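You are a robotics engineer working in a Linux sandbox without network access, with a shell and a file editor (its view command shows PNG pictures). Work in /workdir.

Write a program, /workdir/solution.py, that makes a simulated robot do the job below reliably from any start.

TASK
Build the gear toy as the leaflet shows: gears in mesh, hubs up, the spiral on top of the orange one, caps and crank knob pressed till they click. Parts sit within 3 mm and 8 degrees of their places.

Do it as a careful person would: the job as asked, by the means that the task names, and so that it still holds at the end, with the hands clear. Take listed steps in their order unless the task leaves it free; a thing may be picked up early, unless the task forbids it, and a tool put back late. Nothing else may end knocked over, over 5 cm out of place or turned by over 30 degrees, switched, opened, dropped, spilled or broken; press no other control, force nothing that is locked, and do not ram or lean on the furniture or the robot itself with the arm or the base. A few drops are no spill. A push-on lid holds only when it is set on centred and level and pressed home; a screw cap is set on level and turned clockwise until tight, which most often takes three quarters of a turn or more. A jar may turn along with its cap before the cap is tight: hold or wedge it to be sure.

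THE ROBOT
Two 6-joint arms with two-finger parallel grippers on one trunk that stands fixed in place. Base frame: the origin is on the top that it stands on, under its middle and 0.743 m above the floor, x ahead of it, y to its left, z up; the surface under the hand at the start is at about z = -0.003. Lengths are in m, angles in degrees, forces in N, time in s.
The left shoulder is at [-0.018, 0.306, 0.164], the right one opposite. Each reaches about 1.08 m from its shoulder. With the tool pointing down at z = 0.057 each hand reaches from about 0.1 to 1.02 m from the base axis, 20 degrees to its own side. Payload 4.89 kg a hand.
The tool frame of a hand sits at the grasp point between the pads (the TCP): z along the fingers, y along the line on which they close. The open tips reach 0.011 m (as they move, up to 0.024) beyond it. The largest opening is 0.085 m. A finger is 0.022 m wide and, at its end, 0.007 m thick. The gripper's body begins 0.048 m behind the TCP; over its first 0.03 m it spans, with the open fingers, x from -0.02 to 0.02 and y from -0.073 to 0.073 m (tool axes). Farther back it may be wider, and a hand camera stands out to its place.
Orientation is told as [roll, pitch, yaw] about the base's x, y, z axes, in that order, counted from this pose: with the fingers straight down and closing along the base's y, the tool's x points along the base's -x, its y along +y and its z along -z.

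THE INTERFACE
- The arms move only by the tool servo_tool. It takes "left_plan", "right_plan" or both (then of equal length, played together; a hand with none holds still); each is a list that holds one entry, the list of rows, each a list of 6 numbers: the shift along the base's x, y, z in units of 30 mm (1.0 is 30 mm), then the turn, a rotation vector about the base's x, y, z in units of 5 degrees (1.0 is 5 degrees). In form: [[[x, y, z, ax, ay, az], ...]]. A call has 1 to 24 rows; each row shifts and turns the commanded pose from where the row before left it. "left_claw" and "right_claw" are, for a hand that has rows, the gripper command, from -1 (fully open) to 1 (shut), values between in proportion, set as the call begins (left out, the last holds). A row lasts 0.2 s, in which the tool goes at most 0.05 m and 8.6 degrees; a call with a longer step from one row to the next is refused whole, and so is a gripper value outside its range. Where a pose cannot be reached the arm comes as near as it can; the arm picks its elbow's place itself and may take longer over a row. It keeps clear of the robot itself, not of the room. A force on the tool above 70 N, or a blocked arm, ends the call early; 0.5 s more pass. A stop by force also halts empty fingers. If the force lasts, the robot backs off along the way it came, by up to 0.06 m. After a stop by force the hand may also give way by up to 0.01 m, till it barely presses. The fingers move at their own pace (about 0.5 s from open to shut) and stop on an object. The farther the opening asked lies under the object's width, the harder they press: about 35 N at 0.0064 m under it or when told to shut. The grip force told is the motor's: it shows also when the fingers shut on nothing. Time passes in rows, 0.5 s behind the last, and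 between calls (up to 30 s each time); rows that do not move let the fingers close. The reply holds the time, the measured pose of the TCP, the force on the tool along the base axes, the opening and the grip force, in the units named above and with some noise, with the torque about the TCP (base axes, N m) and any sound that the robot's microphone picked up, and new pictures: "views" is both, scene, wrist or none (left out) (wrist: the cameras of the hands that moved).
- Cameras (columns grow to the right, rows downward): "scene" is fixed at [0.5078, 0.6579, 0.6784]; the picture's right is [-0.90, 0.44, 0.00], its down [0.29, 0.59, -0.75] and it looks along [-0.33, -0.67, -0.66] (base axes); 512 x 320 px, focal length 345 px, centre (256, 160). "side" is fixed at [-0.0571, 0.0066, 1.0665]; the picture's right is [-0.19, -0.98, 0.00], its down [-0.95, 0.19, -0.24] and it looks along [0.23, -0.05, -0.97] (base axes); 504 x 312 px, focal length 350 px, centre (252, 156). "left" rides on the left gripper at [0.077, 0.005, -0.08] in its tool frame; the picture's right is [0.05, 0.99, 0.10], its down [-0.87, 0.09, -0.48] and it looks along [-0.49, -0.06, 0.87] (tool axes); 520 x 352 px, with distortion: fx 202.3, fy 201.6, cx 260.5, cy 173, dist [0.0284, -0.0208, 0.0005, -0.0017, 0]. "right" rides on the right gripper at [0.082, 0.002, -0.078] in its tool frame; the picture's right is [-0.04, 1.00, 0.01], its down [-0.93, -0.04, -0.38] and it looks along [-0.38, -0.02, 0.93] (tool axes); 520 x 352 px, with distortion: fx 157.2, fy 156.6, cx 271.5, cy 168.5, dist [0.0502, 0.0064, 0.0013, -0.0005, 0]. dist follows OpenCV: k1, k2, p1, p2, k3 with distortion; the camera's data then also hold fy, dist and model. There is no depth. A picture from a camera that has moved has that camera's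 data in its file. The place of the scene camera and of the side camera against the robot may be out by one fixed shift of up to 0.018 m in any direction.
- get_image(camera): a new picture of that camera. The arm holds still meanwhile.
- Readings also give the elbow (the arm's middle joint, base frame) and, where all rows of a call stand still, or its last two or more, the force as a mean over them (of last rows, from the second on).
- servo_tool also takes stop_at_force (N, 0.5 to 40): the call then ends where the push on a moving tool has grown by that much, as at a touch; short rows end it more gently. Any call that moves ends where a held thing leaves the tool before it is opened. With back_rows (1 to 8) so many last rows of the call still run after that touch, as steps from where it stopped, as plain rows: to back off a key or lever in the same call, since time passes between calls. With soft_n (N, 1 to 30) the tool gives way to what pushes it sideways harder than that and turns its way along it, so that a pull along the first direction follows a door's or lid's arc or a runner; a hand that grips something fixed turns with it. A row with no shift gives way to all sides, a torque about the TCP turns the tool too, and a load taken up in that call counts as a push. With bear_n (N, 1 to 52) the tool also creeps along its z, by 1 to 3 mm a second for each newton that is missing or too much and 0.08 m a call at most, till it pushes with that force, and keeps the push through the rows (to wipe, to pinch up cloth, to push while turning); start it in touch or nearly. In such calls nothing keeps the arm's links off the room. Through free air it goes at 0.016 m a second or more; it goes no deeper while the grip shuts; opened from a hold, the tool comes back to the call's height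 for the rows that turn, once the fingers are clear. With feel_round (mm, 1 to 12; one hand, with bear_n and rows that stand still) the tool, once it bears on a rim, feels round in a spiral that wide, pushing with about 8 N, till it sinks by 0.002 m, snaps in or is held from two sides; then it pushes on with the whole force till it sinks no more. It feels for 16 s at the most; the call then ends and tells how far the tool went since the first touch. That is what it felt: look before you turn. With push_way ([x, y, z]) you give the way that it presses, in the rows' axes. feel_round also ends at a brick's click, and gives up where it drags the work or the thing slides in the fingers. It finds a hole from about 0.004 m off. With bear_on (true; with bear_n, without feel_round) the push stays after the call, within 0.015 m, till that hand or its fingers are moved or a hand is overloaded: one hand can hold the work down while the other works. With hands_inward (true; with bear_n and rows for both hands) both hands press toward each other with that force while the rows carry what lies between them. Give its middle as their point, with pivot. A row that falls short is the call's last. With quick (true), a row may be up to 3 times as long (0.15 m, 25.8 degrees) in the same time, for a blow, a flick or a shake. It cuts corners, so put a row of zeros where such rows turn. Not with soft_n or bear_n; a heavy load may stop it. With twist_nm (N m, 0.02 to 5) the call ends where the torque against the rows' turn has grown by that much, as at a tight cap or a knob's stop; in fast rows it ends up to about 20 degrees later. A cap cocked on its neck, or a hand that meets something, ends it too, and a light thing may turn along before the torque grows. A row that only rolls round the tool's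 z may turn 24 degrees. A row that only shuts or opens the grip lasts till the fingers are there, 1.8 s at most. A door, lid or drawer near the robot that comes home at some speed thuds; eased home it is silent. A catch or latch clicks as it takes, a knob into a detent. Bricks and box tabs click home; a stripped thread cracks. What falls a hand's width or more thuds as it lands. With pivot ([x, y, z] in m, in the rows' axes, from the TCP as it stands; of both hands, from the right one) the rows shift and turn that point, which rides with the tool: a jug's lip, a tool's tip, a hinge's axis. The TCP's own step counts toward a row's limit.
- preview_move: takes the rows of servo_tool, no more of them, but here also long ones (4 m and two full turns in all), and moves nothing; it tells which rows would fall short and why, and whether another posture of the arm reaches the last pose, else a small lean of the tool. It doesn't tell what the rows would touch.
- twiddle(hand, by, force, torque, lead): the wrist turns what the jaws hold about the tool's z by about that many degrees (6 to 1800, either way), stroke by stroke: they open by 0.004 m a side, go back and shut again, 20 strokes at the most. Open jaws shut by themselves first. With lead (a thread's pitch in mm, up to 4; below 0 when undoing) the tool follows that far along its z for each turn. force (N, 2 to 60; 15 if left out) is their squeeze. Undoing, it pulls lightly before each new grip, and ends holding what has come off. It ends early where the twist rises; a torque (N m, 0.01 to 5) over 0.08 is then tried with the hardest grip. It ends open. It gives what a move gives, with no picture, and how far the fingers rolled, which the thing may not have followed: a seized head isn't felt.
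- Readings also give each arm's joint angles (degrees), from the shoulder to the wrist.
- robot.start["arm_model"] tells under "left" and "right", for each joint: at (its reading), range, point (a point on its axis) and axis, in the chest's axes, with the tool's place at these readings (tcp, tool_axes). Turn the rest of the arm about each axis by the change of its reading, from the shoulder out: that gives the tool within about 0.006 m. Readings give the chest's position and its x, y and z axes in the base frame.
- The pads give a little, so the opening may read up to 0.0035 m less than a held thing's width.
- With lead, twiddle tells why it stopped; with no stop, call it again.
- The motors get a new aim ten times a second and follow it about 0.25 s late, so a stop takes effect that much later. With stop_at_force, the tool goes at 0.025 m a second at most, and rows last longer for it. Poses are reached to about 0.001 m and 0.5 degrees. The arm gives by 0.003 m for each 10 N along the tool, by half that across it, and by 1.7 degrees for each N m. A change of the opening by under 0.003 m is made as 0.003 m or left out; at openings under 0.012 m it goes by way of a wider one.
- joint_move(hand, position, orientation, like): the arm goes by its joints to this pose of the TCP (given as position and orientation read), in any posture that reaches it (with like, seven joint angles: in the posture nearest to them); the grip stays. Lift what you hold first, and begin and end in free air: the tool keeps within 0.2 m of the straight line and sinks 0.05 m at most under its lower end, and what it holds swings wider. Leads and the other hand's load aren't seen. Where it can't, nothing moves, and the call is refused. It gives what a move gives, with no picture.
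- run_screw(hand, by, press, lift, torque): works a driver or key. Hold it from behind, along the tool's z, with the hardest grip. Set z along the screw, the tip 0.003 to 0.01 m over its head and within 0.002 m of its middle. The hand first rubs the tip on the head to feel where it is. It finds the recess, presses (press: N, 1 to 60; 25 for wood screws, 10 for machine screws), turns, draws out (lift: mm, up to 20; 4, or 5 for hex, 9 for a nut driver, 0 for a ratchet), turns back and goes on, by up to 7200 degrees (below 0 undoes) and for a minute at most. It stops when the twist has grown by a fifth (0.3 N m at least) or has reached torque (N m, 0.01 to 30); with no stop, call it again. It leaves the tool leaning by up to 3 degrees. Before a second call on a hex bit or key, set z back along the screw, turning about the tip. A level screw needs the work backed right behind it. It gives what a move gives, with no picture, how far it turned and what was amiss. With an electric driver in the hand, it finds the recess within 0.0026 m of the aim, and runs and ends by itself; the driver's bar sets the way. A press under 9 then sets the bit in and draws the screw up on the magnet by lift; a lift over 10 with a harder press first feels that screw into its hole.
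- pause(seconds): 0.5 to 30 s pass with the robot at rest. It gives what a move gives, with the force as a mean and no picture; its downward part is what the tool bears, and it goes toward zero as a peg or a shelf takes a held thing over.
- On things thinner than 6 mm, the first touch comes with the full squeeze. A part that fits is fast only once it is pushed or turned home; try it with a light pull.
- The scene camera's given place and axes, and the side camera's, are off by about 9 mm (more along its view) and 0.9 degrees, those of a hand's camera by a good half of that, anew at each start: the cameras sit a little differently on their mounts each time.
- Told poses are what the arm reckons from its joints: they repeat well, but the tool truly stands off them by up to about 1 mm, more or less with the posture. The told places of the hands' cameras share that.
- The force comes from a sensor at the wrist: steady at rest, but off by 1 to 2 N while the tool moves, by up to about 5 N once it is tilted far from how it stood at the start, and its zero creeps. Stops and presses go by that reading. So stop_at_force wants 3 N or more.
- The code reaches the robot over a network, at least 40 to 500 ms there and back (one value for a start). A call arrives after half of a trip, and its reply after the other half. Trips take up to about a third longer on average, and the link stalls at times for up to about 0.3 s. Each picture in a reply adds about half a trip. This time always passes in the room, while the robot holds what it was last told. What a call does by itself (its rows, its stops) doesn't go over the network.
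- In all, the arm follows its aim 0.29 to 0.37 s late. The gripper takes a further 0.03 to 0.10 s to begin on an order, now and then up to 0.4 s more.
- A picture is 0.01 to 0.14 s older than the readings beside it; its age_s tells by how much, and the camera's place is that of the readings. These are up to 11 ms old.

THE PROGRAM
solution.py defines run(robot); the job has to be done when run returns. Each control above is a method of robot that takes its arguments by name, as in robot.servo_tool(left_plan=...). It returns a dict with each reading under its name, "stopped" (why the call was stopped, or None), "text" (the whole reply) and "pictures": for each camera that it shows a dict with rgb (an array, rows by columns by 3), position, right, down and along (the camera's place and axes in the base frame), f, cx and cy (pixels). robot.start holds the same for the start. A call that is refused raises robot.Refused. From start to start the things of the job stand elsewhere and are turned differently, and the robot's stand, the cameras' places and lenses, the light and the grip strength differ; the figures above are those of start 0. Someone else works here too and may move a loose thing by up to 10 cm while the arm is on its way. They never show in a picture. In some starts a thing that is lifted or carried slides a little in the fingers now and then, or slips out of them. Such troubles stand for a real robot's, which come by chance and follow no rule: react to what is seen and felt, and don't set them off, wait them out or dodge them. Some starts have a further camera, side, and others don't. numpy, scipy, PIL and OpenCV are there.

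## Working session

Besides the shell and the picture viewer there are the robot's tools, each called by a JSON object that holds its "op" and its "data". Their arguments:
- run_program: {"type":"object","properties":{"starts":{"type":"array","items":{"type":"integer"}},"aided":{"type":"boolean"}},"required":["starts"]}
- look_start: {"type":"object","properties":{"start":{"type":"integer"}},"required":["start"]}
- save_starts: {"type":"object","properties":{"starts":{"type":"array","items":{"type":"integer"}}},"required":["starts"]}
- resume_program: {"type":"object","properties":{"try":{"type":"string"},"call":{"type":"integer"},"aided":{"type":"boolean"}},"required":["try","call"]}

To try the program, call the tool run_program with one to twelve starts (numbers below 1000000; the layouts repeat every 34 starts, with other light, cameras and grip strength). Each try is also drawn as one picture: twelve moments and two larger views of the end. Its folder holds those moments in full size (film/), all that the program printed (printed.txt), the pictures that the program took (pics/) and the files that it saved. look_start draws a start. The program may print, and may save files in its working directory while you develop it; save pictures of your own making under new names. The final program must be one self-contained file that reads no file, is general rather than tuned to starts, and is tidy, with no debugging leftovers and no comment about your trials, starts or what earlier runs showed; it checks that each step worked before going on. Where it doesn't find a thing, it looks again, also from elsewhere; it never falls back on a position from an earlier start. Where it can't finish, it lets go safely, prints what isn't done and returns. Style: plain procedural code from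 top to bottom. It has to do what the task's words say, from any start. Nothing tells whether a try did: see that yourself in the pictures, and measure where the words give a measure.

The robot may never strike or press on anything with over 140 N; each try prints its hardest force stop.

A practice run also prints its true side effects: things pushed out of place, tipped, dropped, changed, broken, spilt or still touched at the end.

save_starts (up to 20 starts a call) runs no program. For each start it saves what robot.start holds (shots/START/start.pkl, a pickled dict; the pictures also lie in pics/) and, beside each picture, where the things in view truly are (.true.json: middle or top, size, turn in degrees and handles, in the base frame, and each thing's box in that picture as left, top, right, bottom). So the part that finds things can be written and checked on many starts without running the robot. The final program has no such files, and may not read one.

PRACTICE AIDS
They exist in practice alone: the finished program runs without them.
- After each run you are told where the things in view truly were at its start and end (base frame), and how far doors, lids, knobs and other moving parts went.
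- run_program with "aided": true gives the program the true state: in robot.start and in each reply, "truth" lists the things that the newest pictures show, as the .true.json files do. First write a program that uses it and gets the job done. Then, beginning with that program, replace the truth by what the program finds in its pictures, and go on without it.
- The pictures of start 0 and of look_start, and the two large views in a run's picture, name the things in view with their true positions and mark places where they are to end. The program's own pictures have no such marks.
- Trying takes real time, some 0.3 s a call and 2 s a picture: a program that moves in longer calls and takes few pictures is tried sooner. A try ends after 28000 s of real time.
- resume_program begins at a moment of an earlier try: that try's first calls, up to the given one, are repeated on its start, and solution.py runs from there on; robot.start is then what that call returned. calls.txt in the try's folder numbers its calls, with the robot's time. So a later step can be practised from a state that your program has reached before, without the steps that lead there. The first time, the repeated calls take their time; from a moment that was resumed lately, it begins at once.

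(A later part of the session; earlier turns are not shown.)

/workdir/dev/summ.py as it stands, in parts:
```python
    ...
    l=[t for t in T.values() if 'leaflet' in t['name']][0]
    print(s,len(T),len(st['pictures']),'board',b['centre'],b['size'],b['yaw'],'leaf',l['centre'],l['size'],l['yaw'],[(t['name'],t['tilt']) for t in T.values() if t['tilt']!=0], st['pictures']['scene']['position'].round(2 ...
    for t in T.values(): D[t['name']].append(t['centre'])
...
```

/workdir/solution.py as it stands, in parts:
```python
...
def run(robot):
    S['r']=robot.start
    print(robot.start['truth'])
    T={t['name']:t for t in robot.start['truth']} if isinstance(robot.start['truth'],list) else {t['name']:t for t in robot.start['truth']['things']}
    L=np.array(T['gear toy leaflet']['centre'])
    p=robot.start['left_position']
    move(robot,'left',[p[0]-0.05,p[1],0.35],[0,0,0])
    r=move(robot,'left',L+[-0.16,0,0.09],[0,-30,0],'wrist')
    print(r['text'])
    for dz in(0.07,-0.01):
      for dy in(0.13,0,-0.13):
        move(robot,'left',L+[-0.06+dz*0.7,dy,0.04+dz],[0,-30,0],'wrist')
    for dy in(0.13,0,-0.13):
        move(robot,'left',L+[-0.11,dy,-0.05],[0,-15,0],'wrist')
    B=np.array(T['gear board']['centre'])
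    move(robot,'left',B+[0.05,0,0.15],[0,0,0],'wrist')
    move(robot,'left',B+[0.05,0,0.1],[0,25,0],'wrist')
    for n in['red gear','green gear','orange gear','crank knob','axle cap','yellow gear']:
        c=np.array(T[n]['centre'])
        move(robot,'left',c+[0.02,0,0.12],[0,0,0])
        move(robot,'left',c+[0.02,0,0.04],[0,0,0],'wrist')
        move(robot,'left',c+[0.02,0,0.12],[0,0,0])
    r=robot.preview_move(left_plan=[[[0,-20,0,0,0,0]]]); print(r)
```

```bash
cd /workdir; ls runs/004_start13 runs/004_start13/pics; cut -c1-220 runs/004_start13/printed.txt | sed -n 2,70p; cat > dev/mont.py <<'E'
import sys,cv2,numpy as np
# mont.py out cols scale rot files...
out,cols,sc,rot=sys.argv[1],int(sys.argv[2]),float(sys.argv[3]),int(sys.argv[4])
ims=[cv2.imread(f) for f in sys.argv[5:]]
ims=[cv2.resize(i[::-1,::-1] if rot else i,None,fx=sc,fy=sc,interpolation=cv2.INTER_CUBIC) for i in ims]
for i,f in zip(ims,sys.argv[5:]): cv2.putText(i,f.split('/')[-1][:-4],(3,14),0,0.5,(0,255,255),1)
h=max(i.shape[0] for i in ims);w=max(i.shape[1] for i in ims)
W=np.zeros((h*((len(ims)+cols-1)//cols),w*cols,3),np.uint8)
for k,i in enumerate(ims): W[k//cols*h:k//cols*h+i.shape[0],k%cols*w:k%cols*w+i.shape[1]]=i
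cv2.imwrite(out,W)
E
```

```text
runs/004_start13:
calls.txt
film
film.png
pics
printed.txt
shot01.pkl
shot02.pkl
shot03.pkl
shot04.pkl
shot05.pkl
shot06.pkl
shot07.pkl
shot08.pkl
shot09.pkl
shot10.pkl
shot11.pkl
shot12.pkl
shot13.pkl
shot14.pkl
shot15.pkl
shot16.pkl
shot17.pkl
shot18.pkl
solution.py

runs/004_start13/pics:
000_left.json
000_left.png
000_right.json
000_right.png
000_scene.json
000_scene.png
000_side.json
000_side.png
002_left.json
002_left.png
003_left.json
003_left.png
005_left.json
005_left.png
006_left.json
006_left.png
007_left.json
007_left.png
009_left.json
009_left.png
010_left.json
010_left.png
011_left.json
011_left.png
013_left.json
013_left.png
014_left.json
014_left.png
015_left.json
015_left.png
017_left.json
017_left.png
019_left.json
019_left.png
023_left.json
023_left.png
027_left.json
027_left.png
031_left.json
031_left.png
035_left.json
035_left.png
039_left.json
039_left.png
left [0.5241 0.1932 0.35  ] [0, 0, 0] -> [0.5234, 0.1929, 0.3507] [-0.1, -0.2, 0.0] None 1.3 [11.0, 0.8, 0.0, 88.7, 89.6, 90.0, 11.0]
left [0.389 0.071 0.23 ] [0, -30, 0] -> [0.3887, 0.0714, 0.2299] [0.2, -30.0, 0.1] None 3.5 [40.0, -7.1, 0.0, 125.5, 142.2, 109.0, 36.1]
time_s: 3.5
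left_position: [0.3887, 0.0714, 0.2299]
left_orientation: [0.2, -30.0, 0.1]
left_ft_force: [0.7, 2.2, -1.2]
left_ft_torque: [-0.28, 0.02, -0.17]
left_width: 0.0851
left_grasp_force: 0.1
left_joint angles: [40.0, -7.1, 0.0, 125.5, 142.2, 109.0, 36.1]
left_elbow: [0.015, 0.4481, 0.586]
right_position: [0.4707, -0.3054, 0.2399]
right_orientation: [0.0, 0.0, 0.0]
right_ft_force: [0.2, 0.1, 0.0]
right_ft_torque: [-0.01, 0.03, 0.0]
right_width: 0.0851
right_grasp_force: 0.1
right_joint angles: [-2.7, -10.1, 0.0, 114.9, 104.9, 90.0, -2.7]
right_elbow: [-0.014, -0.409, 0.5829]
left joints allow a turn about the tool's z of: [210.0, -140.0]
chest position: [-0.0, -0.0001, 0.1642]
chest axes: [[1.0, 0.0, 0.0], [0.0, 1.0, 0.0], [0.0, 0.0, 1.0]]
left [0.538 0.201 0.25 ] [0, -30, 0] -> [0.5384, 0.2011, 0.2498] [0.0, -29.7, 0.0] None 5.6 [12.8, -5.4, 0.0, 122.0, 145.7, 96.3, 11.2]
left [0.538 0.071 0.25 ] [0, -30, 0] -> [0.5386, 0.0701, 0.2495] [0.0, -30.1, -0.1] None 7.5 [28.8, 5.5, 0.0, 110.8, 143.2, 103.9, 25.3]
left [ 0.538 -0.059  0.25 ] [0, -30, 0] -> [0.5374, -0.0583, 0.2503] [0.0, -30.0, -0.1] None 9.3 [40.3, 17.4, 0.0, 95.1, 136.3, 108.9, 36.2]
left [0.482 0.201 0.17 ] [0, -30, 0] -> [0.4827, 0.2003, 0.1696] [-0.1, -30.1, -0.1] None 11.8 [14.9, -4.8, 0.0, 135.8, 160.3, 97.3, 12.8]
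left [0.482 0.071 0.17 ] [0, -30, 0] -> [0.4817, 0.0712, 0.1698] [0.0, -30.1, -0.1] None 13.7 [32.3, 6.7, 0.0, 123.1, 155.8, 105.5, 28.6]
left [ 0.482 -0.059  0.17 ] [0, -30, 0] -> [0.4824, -0.0593, 0.1706] [0.0, -29.9, 0.2] None 15.6 [44.2, 18.7, 0.0, 106.1, 147.1, 110.4, 40.3]
left [0.439 0.201 0.09 ] [0, -15, 0] -> [0.4386, 0.2012, 0.0898] [0.0, -15.2, -0.1] None 18.1 [14.3, 0.0, 0.0, 137.9, 152.7, 93.7, 13.8]
left [0.439 0.071 0.09 ] [0, -15, 0] -> [0.439, 0.0713, 0.0904] [0.1, -14.7, 0.0] None 20.0 [31.2, 10.8, 0.0, 124.6, 147.9, 97.6, 30.3]
left [ 0.439 -0.059  0.09 ] [0, -15, 0] -> [0.4395, -0.0589, 0.0902] [-0.1, -15.1, 0.1] None 21.9 [43.0, 22.2, 0.0, 108.1, 141.5, 100.2, 42.1]
left [0.29  0.02  0.176] [0, 0, 0] -> [0.2894, 0.0202, 0.1766] [-0.1, 0.1, -0.2] None 24.0 [43.2, -1.7, 0.0, 117.4, 115.8, 89.9, 42.9]
left [0.29  0.02  0.126] [0, 25, 0] -> [0.2903, 0.0198, 0.1256] [0.2, 25.1, 0.2] None 25.8 [35.4, 10.0, 0.0, 111.0, 100.1, 75.9, 32.9]
left [0.259 0.26  0.128] [0, 0, 0] -> [0.2582, 0.2603, 0.1277] [-0.2, -0.2, 0.0] None 28.3 [6.9, -36.4, 0.0, 146.9, 110.6, 89.8, 6.8]
left [0.259 0.26  0.048] [0, 0, 0] -> [0.2589, 0.2602, 0.0482] [0.1, 0.1, 0.0] None 29.7 [7.2, -24.3, 0.0, 156.0, 131.7, 90.1, 7.2]
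left [0.259 0.26  0.128] [0, 0, 0] -> [0.2588, 0.2602, 0.1276] [0.1, 0.0, 0.0] None 31.2 [7.2, -35.9, 0.0, 146.6, 110.7, 90.1, 7.2]
left [0.359 0.322 0.128] [0, 0, 0] -> [0.3597, 0.3219, 0.1275] [0.1, 0.1, -0.1] None 32.8 [-6.9, -21.7, 0.0, 140.6, 118.7, 90.1, -7.0]
left [0.359 0.322 0.048] [0, 0, 0] -> [0.3588, 0.3218, 0.0483] [0.1, -0.1, 0.0] None 34.2 [-7.0, -10.6, 0.0, 148.7, 138.2, 90.1, -7.0]
left [0.359 0.322 0.128] [0, 0, 0] -> [0.359, 0.3216, 0.1282] [0.1, -0.2, 0.0] None 35.6 [-7.0, -22.1, 0.0, 140.7, 118.8, 90.1, -7.0]
left [0.385 0.521 0.128] [0, 0, 0] -> [0.3846, 0.521, 0.1278] [-0.3, -0.2, -0.1] None 37.8 [-40.8, -17.1, 0.0, 137.8, 120.6, 89.7, -40.8]
left [0.385 0.521 0.048] [0, 0, 0] -> [0.3852, 0.5208, 0.0482] [-0.2, 0.4, -0.1] None 39.2 [-40.3, -5.7, 0.0, 144.7, 138.6, 90.0, -40.4]
left [0.385 0.521 0.128] [0, 0, 0] -> [0.3852, 0.5206, 0.1285] [0.2, -0.2, 0.1] None 40.8 [-40.4, -17.2, 0.0, 137.8, 120.9, 90.0, -40.3]
left [0.401 0.053 0.126] [0, 0, 0] -> [0.4006, 0.0531, 0.1262] [0.0, 0.2, 0.1] None 44.2 [31.6, 7.7, 0.0, 115.9, 123.3, 89.9, 31.7]
left [0.401 0.053 0.046] [0, 0, 0] -> [0.4008, 0.0529, 0.0454] [0.0, -0.1, 0.1] None 45.8 [31.6, 15.6, 0.0, 121.3, 136.9, 90.1, 31.7]
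left [0.401 0.053 0.126] [0, 0, 0] -> [0.4016, 0.0529, 0.1263] [0.0, -0.1, 0.1] None 47.5 [31.6, 7.6, 0.0, 116.0, 123.8, 90.1, 31.6]
left [ 0.446 -0.014  0.125] [0, 0, 0] -> [0.4449, -0.014, 0.125] [0.0, -0.1, 0.1] None 49.0 [35.1, 17.6, 0.0, 103.4, 121.1, 90.1, 35.2]
left [ 0.446 -0.014  0.045] [0, 0, 0] -> [0.4468, -0.0136, 0.0453] [0.0, 0.3, -0.4] None 50.6 [34.8, 24.4, 0.0, 107.8, 131.9, 89.8, 34.4]
left [ 0.446 -0.014  0.125] [0, 0, 0] -> [0.4462, -0.0143, 0.125] [0.0, -0.1, 0.1] None 52.1 [35.0, 17.7, 0.0, 103.3, 121.0, 90.0, 35.1]
left [ 0.267 -0.189  0.128] [0, 0, 0] -> [0.2665, -0.1893, 0.1273] [0.1, 0.0, 0.1] None 54.5 [59.3, 25.2, 0.0, 92.1, 117.2, 90.1, 59.4]
left [ 0.267 -0.189  0.048] [0, 0, 0] -> [0.2673, -0.1887, 0.0479] [0.0, 0.0, 0.1] None 55.9 [59.2, 30.9, 0.0, 96.6, 127.5, 90.0, 59.3]
left [ 0.267 -0.189  0.128] [0, 0, 0] -> [0.2674, -0.1886, 0.1281] [0.0, 0.0, 0.1] None 57.5 [59.2, 25.1, 0.0, 92.1, 117.1, 90.0, 59.3]
{'stopped': None, 'text': 'left hand would fall short: row 1 (row 1: the arm would meet the other arm; short by 0.414 m and 0.0 degrees; no clear posture reaches the last pose from here)', 'left hand would fall short': '
```

```bash
cd /workdir/runs/004_start13/pics; python3 /workdir/dev/mont.py /workdir/dev/a.png 1 2.5 1 002_left.png; python3 /workdir/dev/mont.py /workdir/dev/b.png 3 1.2 1 003_left.png 005_left.png 006_left.png 007_left.png 009_left.png 010_left.png 011_left.png 013_left.png 014_left.png;  python3 /workdir/dev/mont.py /workdir/dev/c.png 3 1.2 0 015_left.png 017_left.png 019_left.png 023_left.png 027_left.png 031_left.png 035_left.png 039_left.png
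```

```text
(no output)
```

View /workdir/dev/a.png

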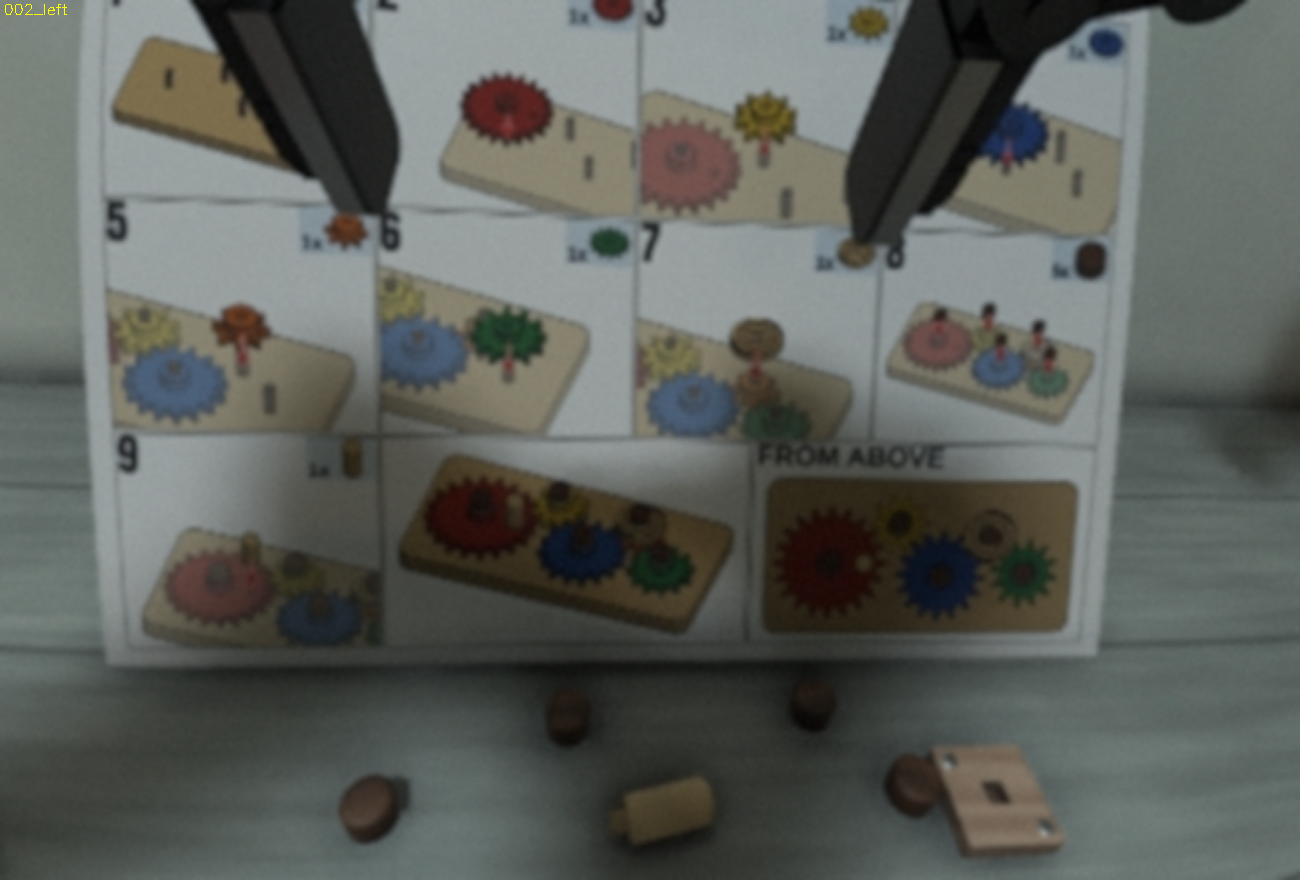

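View /workdir/dev/b.png

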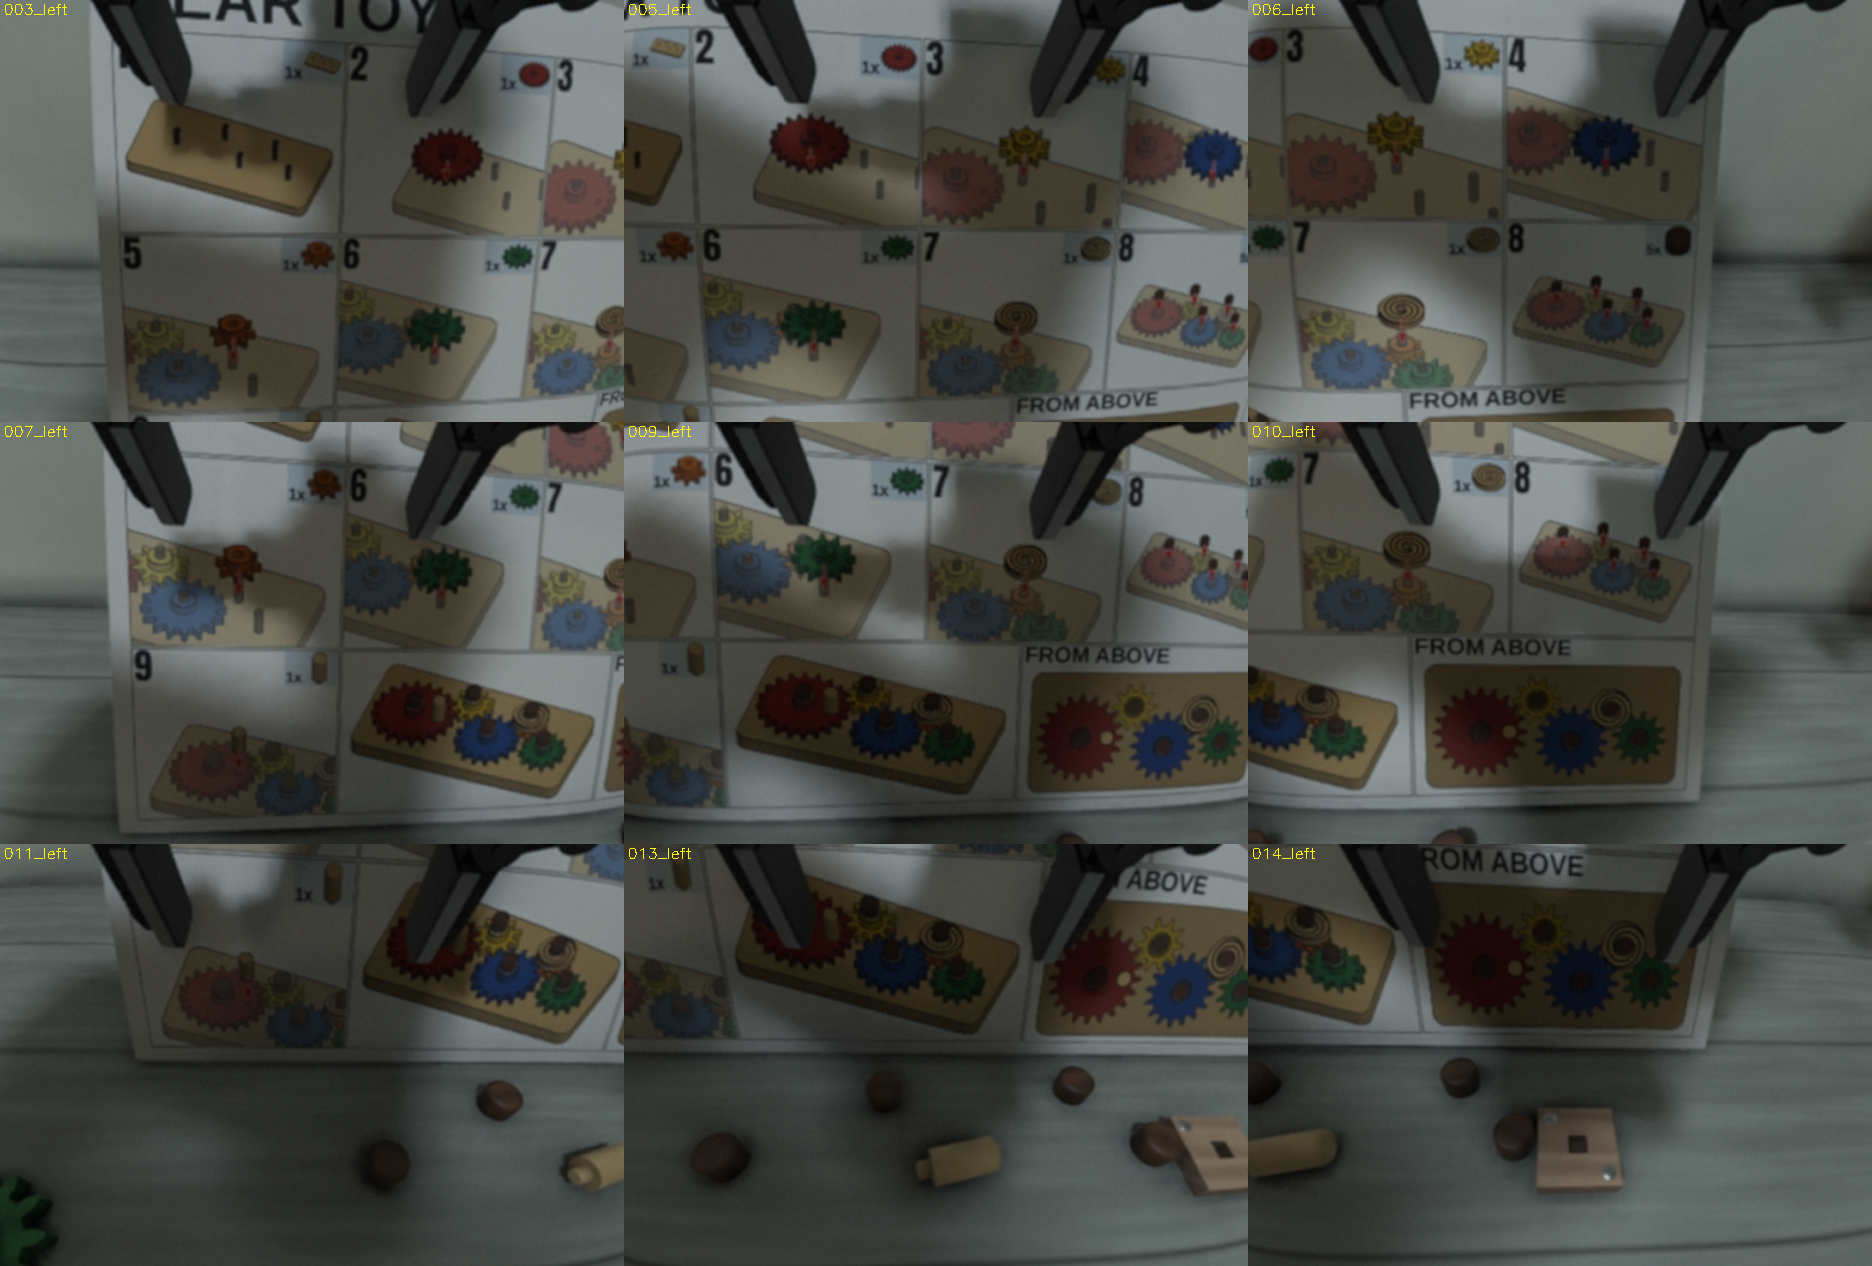

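View /workdir/dev/c.png

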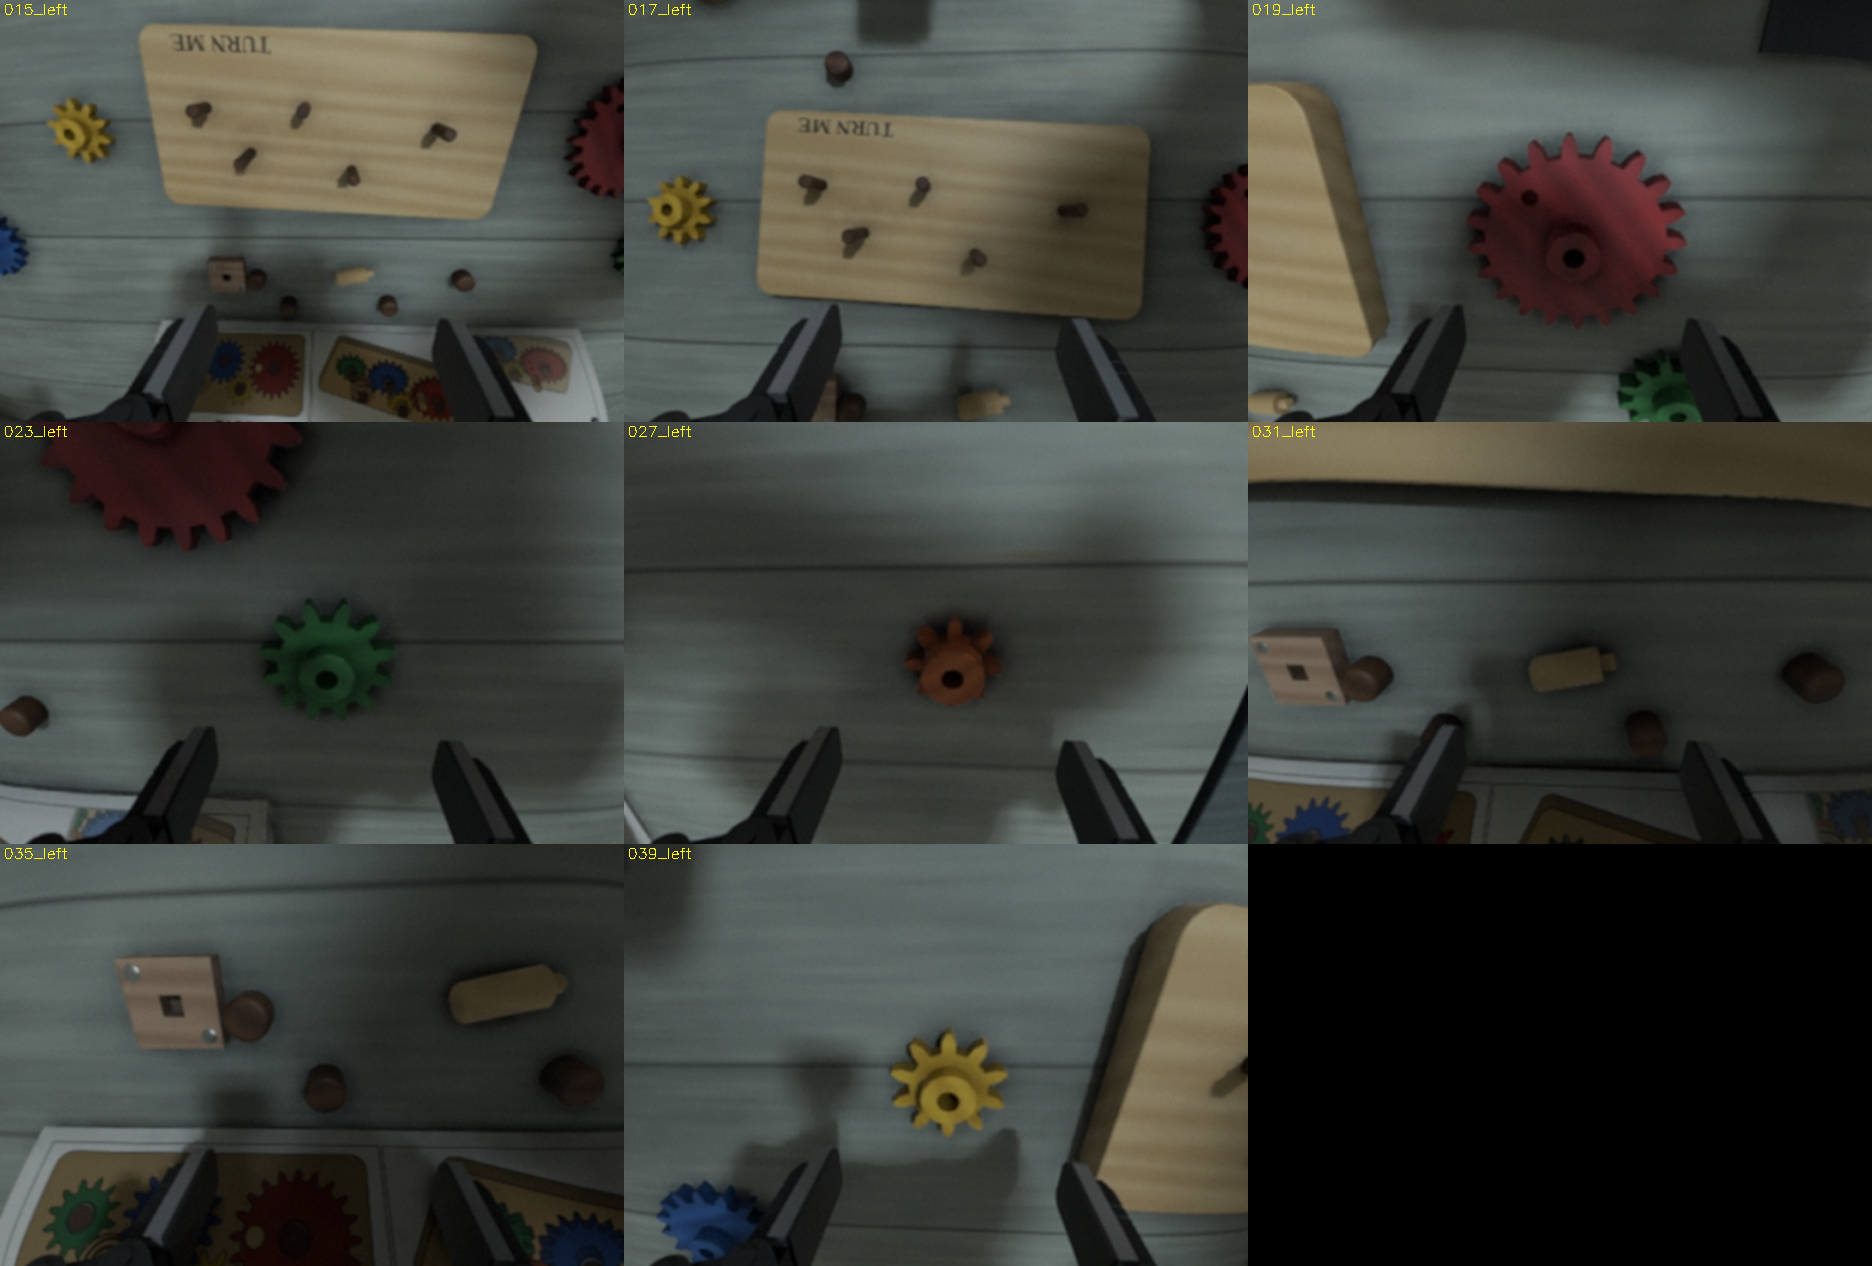

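```bash
cd /workdir; cat > dev/common.py <<'E'
import json,glob,pickle,numpy as np,cv2
np.set_printoptions(precision=4,suppress=True,linewidth=200)
def truth(s):
    T={}
    for k in range(s%34,400,34):
      for f in glob.glob(f'/workdir/shots/{k}/pics/*.true.json'):
        for t in json.load(open(f))['things']:
            T[(t['name'],tuple(t['centre']))]=t
    return list(T.values())
def start(s): return pickle.load(open(f'/workdir/shots/{s}/start.pkl','rb'))
def proj(p,X):
    d=(X-p['position'])@np.array([p['right'],p['down'],p['along']]).T
    x=d[...,0]/d[...,2];y=d[...,1]/d[...,2]
    if 'dist' in p:
        k1,k2,p1,p2,k3=p['dist'];r2=x*x+y*y;g=1+k1*r2+k2*r2*r2+k3*r2**3
        x,y=x*g+2*p1*x*y+p2*(r2+2*x*x),y*g+p1*(r2+2*y*y)+2*p2*x*y
    return np.stack([p['f']*x+p['cx'],p.get('fy',p['f'])*y+p['cy']],-1)
def grid(ims,cols):
    h=max(i.shape[0] for i in ims);w=max(i.shape[1] for i in ims)
    W=np.zeros((h*((len(ims)+cols-1)//cols),w*cols,3),np.uint8)
    for k,i in enumerate(ims): W[k//cols*h:k//cols*h+i.shape[0],k%cols*w:k%cols*w+i.shape[1]]=i
    return W
def save(n,im): cv2.imwrite('/workdir/dev/'+n,np.ascontiguousarray(im[...,::-1]))
E
cat > dev/t1.py <<'E'
from common import *
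im=np.full((760,1300,3),255,np.uint8)
def px(p): return (int(650-p[1]*1000),int(680-p[0]*1000))
col={'red gear':(255,0,0),'yellow gear':(200,200,0),'blue gear':(0,0,255),'orange gear':(255,128,0),'green gear':(0,160,0),'spiral disc':(255,0,255),'axle cap':(0,0,0),'crank knob':(0,200,200)}
for s in range(34):
    for t in truth(s):
        if t['name'] in col:
            cv2.circle(im,px(t['centre']),5,col[t['name']],-1);cv2.putText(im,str(s),(px(t['centre'])[0]+5,px(t['centre'])[1]),0,0.35,col[t['name']])
            if t['name']=='crank knob':
                a=np.radians(t['yaw']);cv2.line(im,px(t['centre']),px(np.array(t['centre'][:2])+0.02*np.array([np.cos(a),np.sin(a)])),col[t['name']],2)
for b in[(0.06,0.42),(0.06,-0.42)]:
    cv2.circle(im,px(b),75,(99,99,99));cv2.circle(im,px(b),220,(199,199,199))
cv2.circle(im,px((0,0)),45,(99,99,99))
save('a.png',im)
ims=[]
for s in range(40):
    L=[t for t in truth(s) if 'leaflet' in t['name']][0];st=start(s)
    a=np.radians(L['yaw']);ex=np.array([np.cos(a),np.sin(a),0]);ey=np.array([-np.sin(a),np.cos(a),0])
    w,d,h=L['size'];o=np.array(L['centre'])-ey*d/2-[0,0,h/2]
    u,v=np.meshgrid(np.linspace(-.55,.55,240),np.linspace(1.05,-.05,170))
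    X=o+u[...,None]*w*ex+v[...,None]*(np.array([0,0,h])+ey*h*0.6)
    best=None
    for c in('scene','side'):
        p=st['pictures'][c];uv=proj(p,X).astype(np.float32)
        r=cv2.remap(p['rgb'],uv[...,0],uv[...,1],cv2.INTER_CUBIC)
        g=r.astype(float);sc=((g[...,0]-g[...,2])>25).mean()*abs(cv2.contourArea(uv[[0,0,-1,-1],[0,-1,-1,0]]))**.5
        if best is None or sc>best[0]: best=(sc,r)
    ims.append(best[1])
save('b.png',grid(ims,7))
E
cd dev; python3 t1.py
```

```text
(no output)
```

View /workdir/dev/a.png

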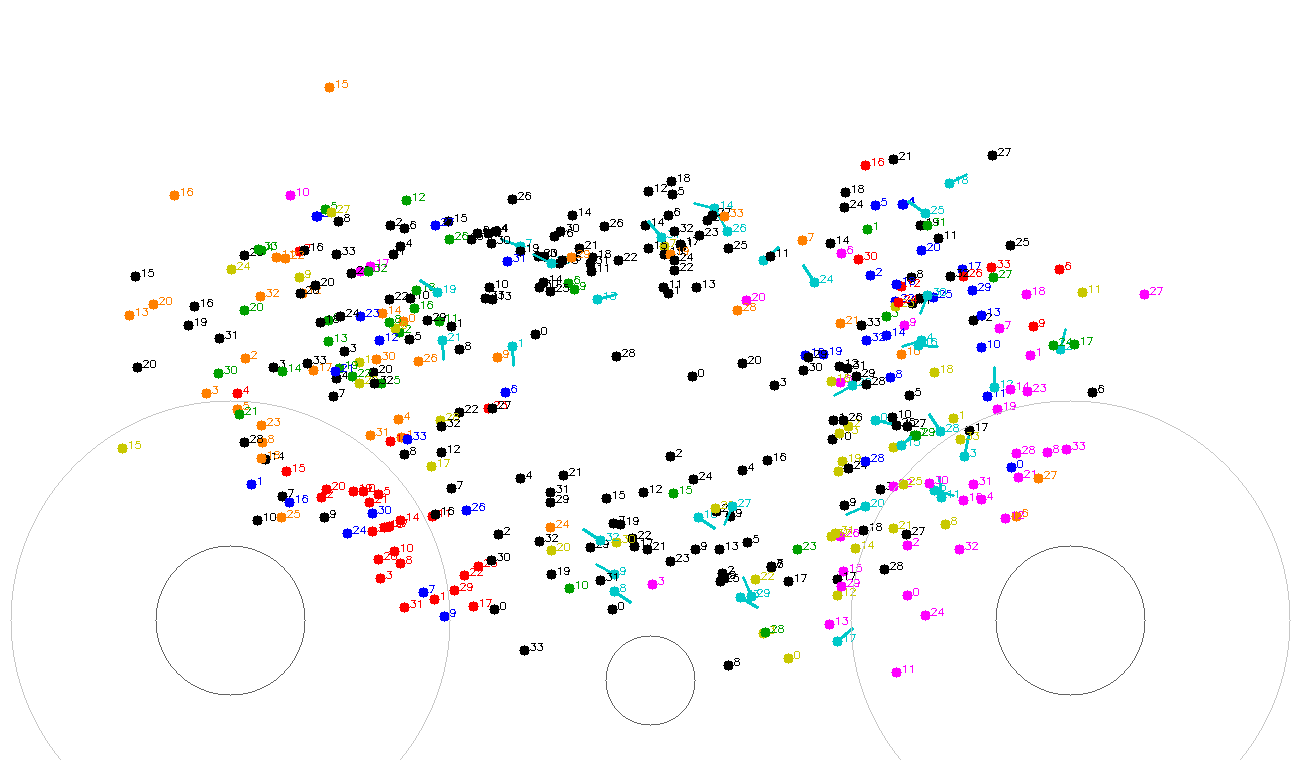

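View /workdir/dev/b.png

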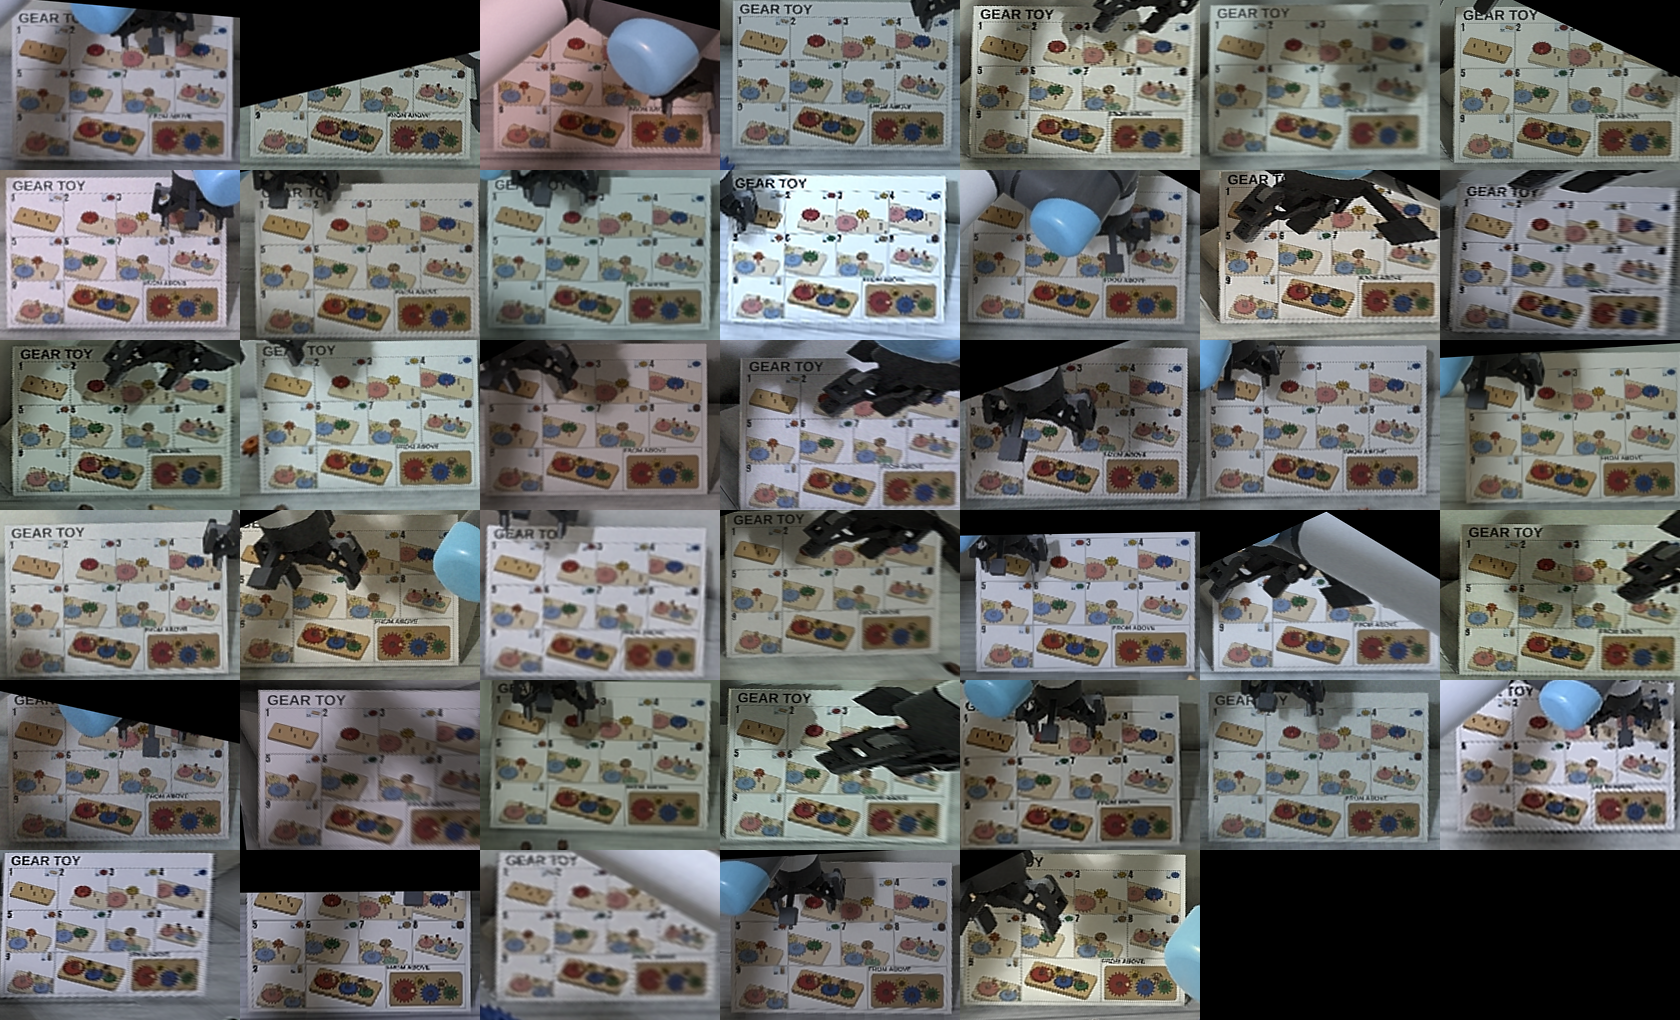

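```bash
cd /workdir; cat > dev/head0.py <<'E'
import numpy as np, pickle, time
from scipy.spatial.transform import Rotation as Rot
R0=np.diag([-1,1,-1.])
S={}
def rpy(o): return Rot.from_euler('xyz',o,degrees=True).as_matrix()@R0
def move(robot,h,p,o,views=None,**kw):
    r=S['r']; p0=np.array(r[h+'_position']); Ra=rpy(r[h+'_orientation'])
    d=np.array(p)-p0; rv=Rot.from_matrix(rpy(o)@Ra.T).as_rotvec(degrees=True)
    n=int(max(1,np.ceil(np.linalg.norm(d)/0.045),np.ceil(np.linalg.norm(rv)/8.4)))
    rows=[list(np.r_[d/n/0.03,rv/n/5])]*n+[[0]*6]*2
    a={h+'_plan':[rows]}; a.update(kw)
    if views: a['views']=views
    r=robot.servo_tool(**a); S['r']=r
    print(h,np.round(p,4),o,'->',r[h+'_position'],r[h+'_orientation'],r['stopped'],r['time_s'],r[h+'_joint angles'])
    if views:
        S['n']=S.get('n',0)+1
        pickle.dump(r,open(f"shot{S['n']:02d}.pkl",'wb'))
    return r
def prev(robot,h,poses):
    r=S['r']; p0=np.array(r[h+'_position']); Ra=rpy(r[h+'_orientation']);rows=[]
    for p,o in poses:
        d=np.array(p)-p0; rv=Rot.from_matrix(rpy(o)@Ra.T).as_rotvec(degrees=True)
        rows.append(list(np.r_[d/0.03,rv/5]));p0=np.array(p);Ra=rpy(o)
    return robot.preview_move(**{h+'_plan':[rows]})['text']
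E
cat dev/head0.py - > solution.py <<'E'
def run(robot):
    S['r']=robot.start
    move(robot,'left',[0.4,0.3,0.33],[0,0,0])
    move(robot,'left',[0.36,0.286,0.04],[0,0,0])
    for yaw in(0,45,90,135,170,-45,-90,-135):
        t=time.time()
        print('yaw',yaw,prev(robot,'left',[([0.36,0.286,0.03],[0,0,yaw]),([0.06,0.286,0.03],[0,0,yaw])]),time.time()-t)
    for z in(0.06,0.1,0.15,0.2,0.3):
      for yaw in (0,90,170):
        print('z',z,yaw,prev(robot,'left',[([0.36,0.286,z],[0,0,yaw]),([0.06,0.286,z],[0,0,yaw])]))
    for pitch in(10,20,30,45):
      for yaw in (0,90,170):
        o=Rot.from_matrix(Rot.from_euler('y',pitch,degrees=True).as_matrix()@Rot.from_euler('z',yaw,degrees=True).as_matrix()).as_euler('xyz',degrees=True)
        print('pitch',pitch,yaw,prev(robot,'left',[([0.36,0.286,0.03],[0,0,yaw]),([0.36,0.286,0.03],o),([0.0,0.286,0.03],o)]))
    for yaw in(0,90,170,-90):
        print('pole front',yaw,prev(robot,'left',[([0.3,0,0.03],[0,0,yaw]),([0.0,0.0,0.03],[0,0,yaw])]))
        print('pole side',yaw,prev(robot,'left',[([0.3,0.15,0.03],[0,0,yaw]),([0.0,0.17,0.03],[0,0,yaw]),([0.0,0.0,0.03],[0,0,yaw])]))
    move(robot,'left',[0.36,0.5,0.3],[0,0,0])
    move(robot,'right',[0.3,-0.2,0.2],[0,0,0])
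    for lp,ly in [([0.36,0.5,0.3],0),([0.2,0.7,0.3],40),([-0.05,0.7,0.3],100),([-0.22,0.5,0.3],150)]:
      move(robot,'left',lp,[0,0,ly],'scene')
      for p in [(0.196,0.399),(0.16,0.393),(0.183,0.329),(0.102,0.27),(0.073,0.245),(0.13,0.255),(0.064,0.205),(0.03,0.125)]:
        for yaw in(0,80,160):
          print('other',p,yaw,prev(robot,'right',[([0.3,0.1,0.15],[0,0,yaw]),([p[0],p[1],0.1],[0,0,yaw]),([p[0],p[1],0.03],[0,0,yaw])]))
E
```

```text
(no output)
```

{"op": "run_program", "data": {"starts": [13], "aided": true}}

```text
start 13: the program ran to its end; ended at 48 s after 147 calls; force stops 0; side effects: none; picture: runs/005_start13/film.png
truly, at the start (base frame, m): gear board middle [0.24, 0.02, 0.026], turned -91.0 degrees; red gear middle [0.239, 0.26, 0.008], turned -139.0 degrees; yellow gear middle [0.247, -0.189, 0.008], turned 74.0 degrees; blue gear middle [0.365, -0.331, 0.008], turned 115.0 degrees; orange gear middle [0.365, 0.521, 0.008], turned -1.0 degrees; green gear middle [0.339, 0.322, 0.008], turned 108.0 degrees; spiral disc middle [0.056, -0.179, 0.002], turned -1.0 degrees; axle cap middle [0.393, -0.046, 0.005], turned 117.0 degrees; axle cap middle [0.417, 0.091, 0.005], turned -51.0 degrees; axle cap middle [0.381, 0.158, 0.005], turned 157.0 degrees; axle cap middle [0.131, -0.069, 0.005], turned -69.0 degrees; axle cap middle [0.426, -0.014, 0.005], turned -38.0 degrees; crank knob middle [0.381, 0.053, 0.006], turned -76.0 degrees; gear toy leaflet middle [0.549, 0.071, 0.14], turned -87.0 degrees
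truly, at the end (base frame, m): gear board middle [0.24, 0.02, 0.026], turned -91.0 degrees; red gear middle [0.239, 0.26, 0.008], turned -139.0 degrees; yellow gear middle [0.247, -0.189, 0.008], turned 74.0 degrees; blue gear middle [0.365, -0.331, 0.008], turned 115.0 degrees; orange gear middle [0.365, 0.521, 0.008], turned -1.0 degrees; green gear middle [0.339, 0.322, 0.008], turned 108.0 degrees; spiral disc middle [0.056, -0.179, 0.002], turned -1.0 degrees; axle cap middle [0.393, -0.046, 0.005], turned 117.0 degrees; axle cap middle [0.417, 0.091, 0.005], turned -51.0 degrees; axle cap middle [0.381, 0.158, 0.005], turned 157.0 degrees; axle cap middle [0.131, -0.069, 0.005], turned -69.0 degrees; axle cap middle [0.426, -0.014, 0.005], turned -38.0 degrees; crank knob middle [0.381, 0.053, 0.006], turned -76.0 degrees; gear toy leaflet middle [0.549, 0.071, 0.14], turned -87.0 degrees; green key fob middle [0.106, 0.794, 0.034], turned -87.0 degrees; green key fob middle [0.143, 0.795, 0.034], turned -87.0 degrees
r arm; short by 0.062 m and 0.0 degrees; no clear posture reaches the last pose from here)
other (0.16, 0.393) 160 right hand would fall short: row 2, 3 (row 2: the arm would meet the other arm; short by 0.04 m and 0.0 degrees; no clear posture reaches the last pose from here; it does with the tool turned by [27.0, 13.0, 0.0] degrees about the base axes)
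other (0.183, 0.329) 0 every row is in reach
other (0.183, 0.329) 80 right hand would fall short: row 3 (row 3: the arm would meet the robot's body; short by 0.05 m and 0.0 degrees; no clear posture reaches the last pose from here; it does with the tool turned by [5.0, 30.0, 0.0] degrees about the base axes)
other (0.183, 0.329) 160 every row is in reach
other (0.102, 0.27) 0 right hand would fall short: row 3 (row 3: the arm would meet the robot's body; short by 0.02 m and 0.0 degrees; no clear posture reaches the last pose from here; it does with the tool turned by [15.0, 0.0, 0.0] degrees about the base axes)
other (0.102, 0.27) 80 every row is in reach
other (0.102, 0.27) 160 right hand would fall short: row 3 (row 3: the arm would meet the robot's body; short by 0.013 m and 0.0 degrees; no clear posture reaches the last pose from here; it does with the tool turned by [14.0, -5.0, 0.0] degrees about the base axes)
other (0.073, 0.245) 0 every row is in reach
other (0.073, 0.245) 80 every row is in reach
other (0.073, 0.245) 160 every row is in reach
other (0.13, 0.255) 0 every row is in reach
other (0.13, 0.255) 80 every row is in reach
other (0.13, 0.255) 160 every row is in reach
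other (0.064, 0.205) 0 every row is in reach
other (0.064, 0.205) 80 every row is in reach
other (0.064, 0.205) 160 every row is in reach
other (0.03, 0.125) 0 right hand would fall short: row 3 (row 3: the arm would meet the robot's body; short by 0.045 m and 0.0 degrees; no clear posture reaches the last pose from here; it does with the tool turned by [-15.0, 0.0, 0.0] degrees about the base axes)
other (0.03, 0.125) 80 right hand would fall short: row 3 (row 3: the arm would meet the robot's body; short by 0.045 m and 0.0 degrees; no clear posture reaches the last pose from here; it does with the tool turned by [-12.0, -9.0, 0.0] degrees about the base axes)
other (0.03, 0.125) 160 right hand would fall short: row 3 (row 3: the arm would meet the robot's body; short by 0.045 m and 0.0 degrees; no clear posture reaches the last pose from here; it does with the tool turned by [-5.0, -14.0, 0.0] degrees about the base axes)
```

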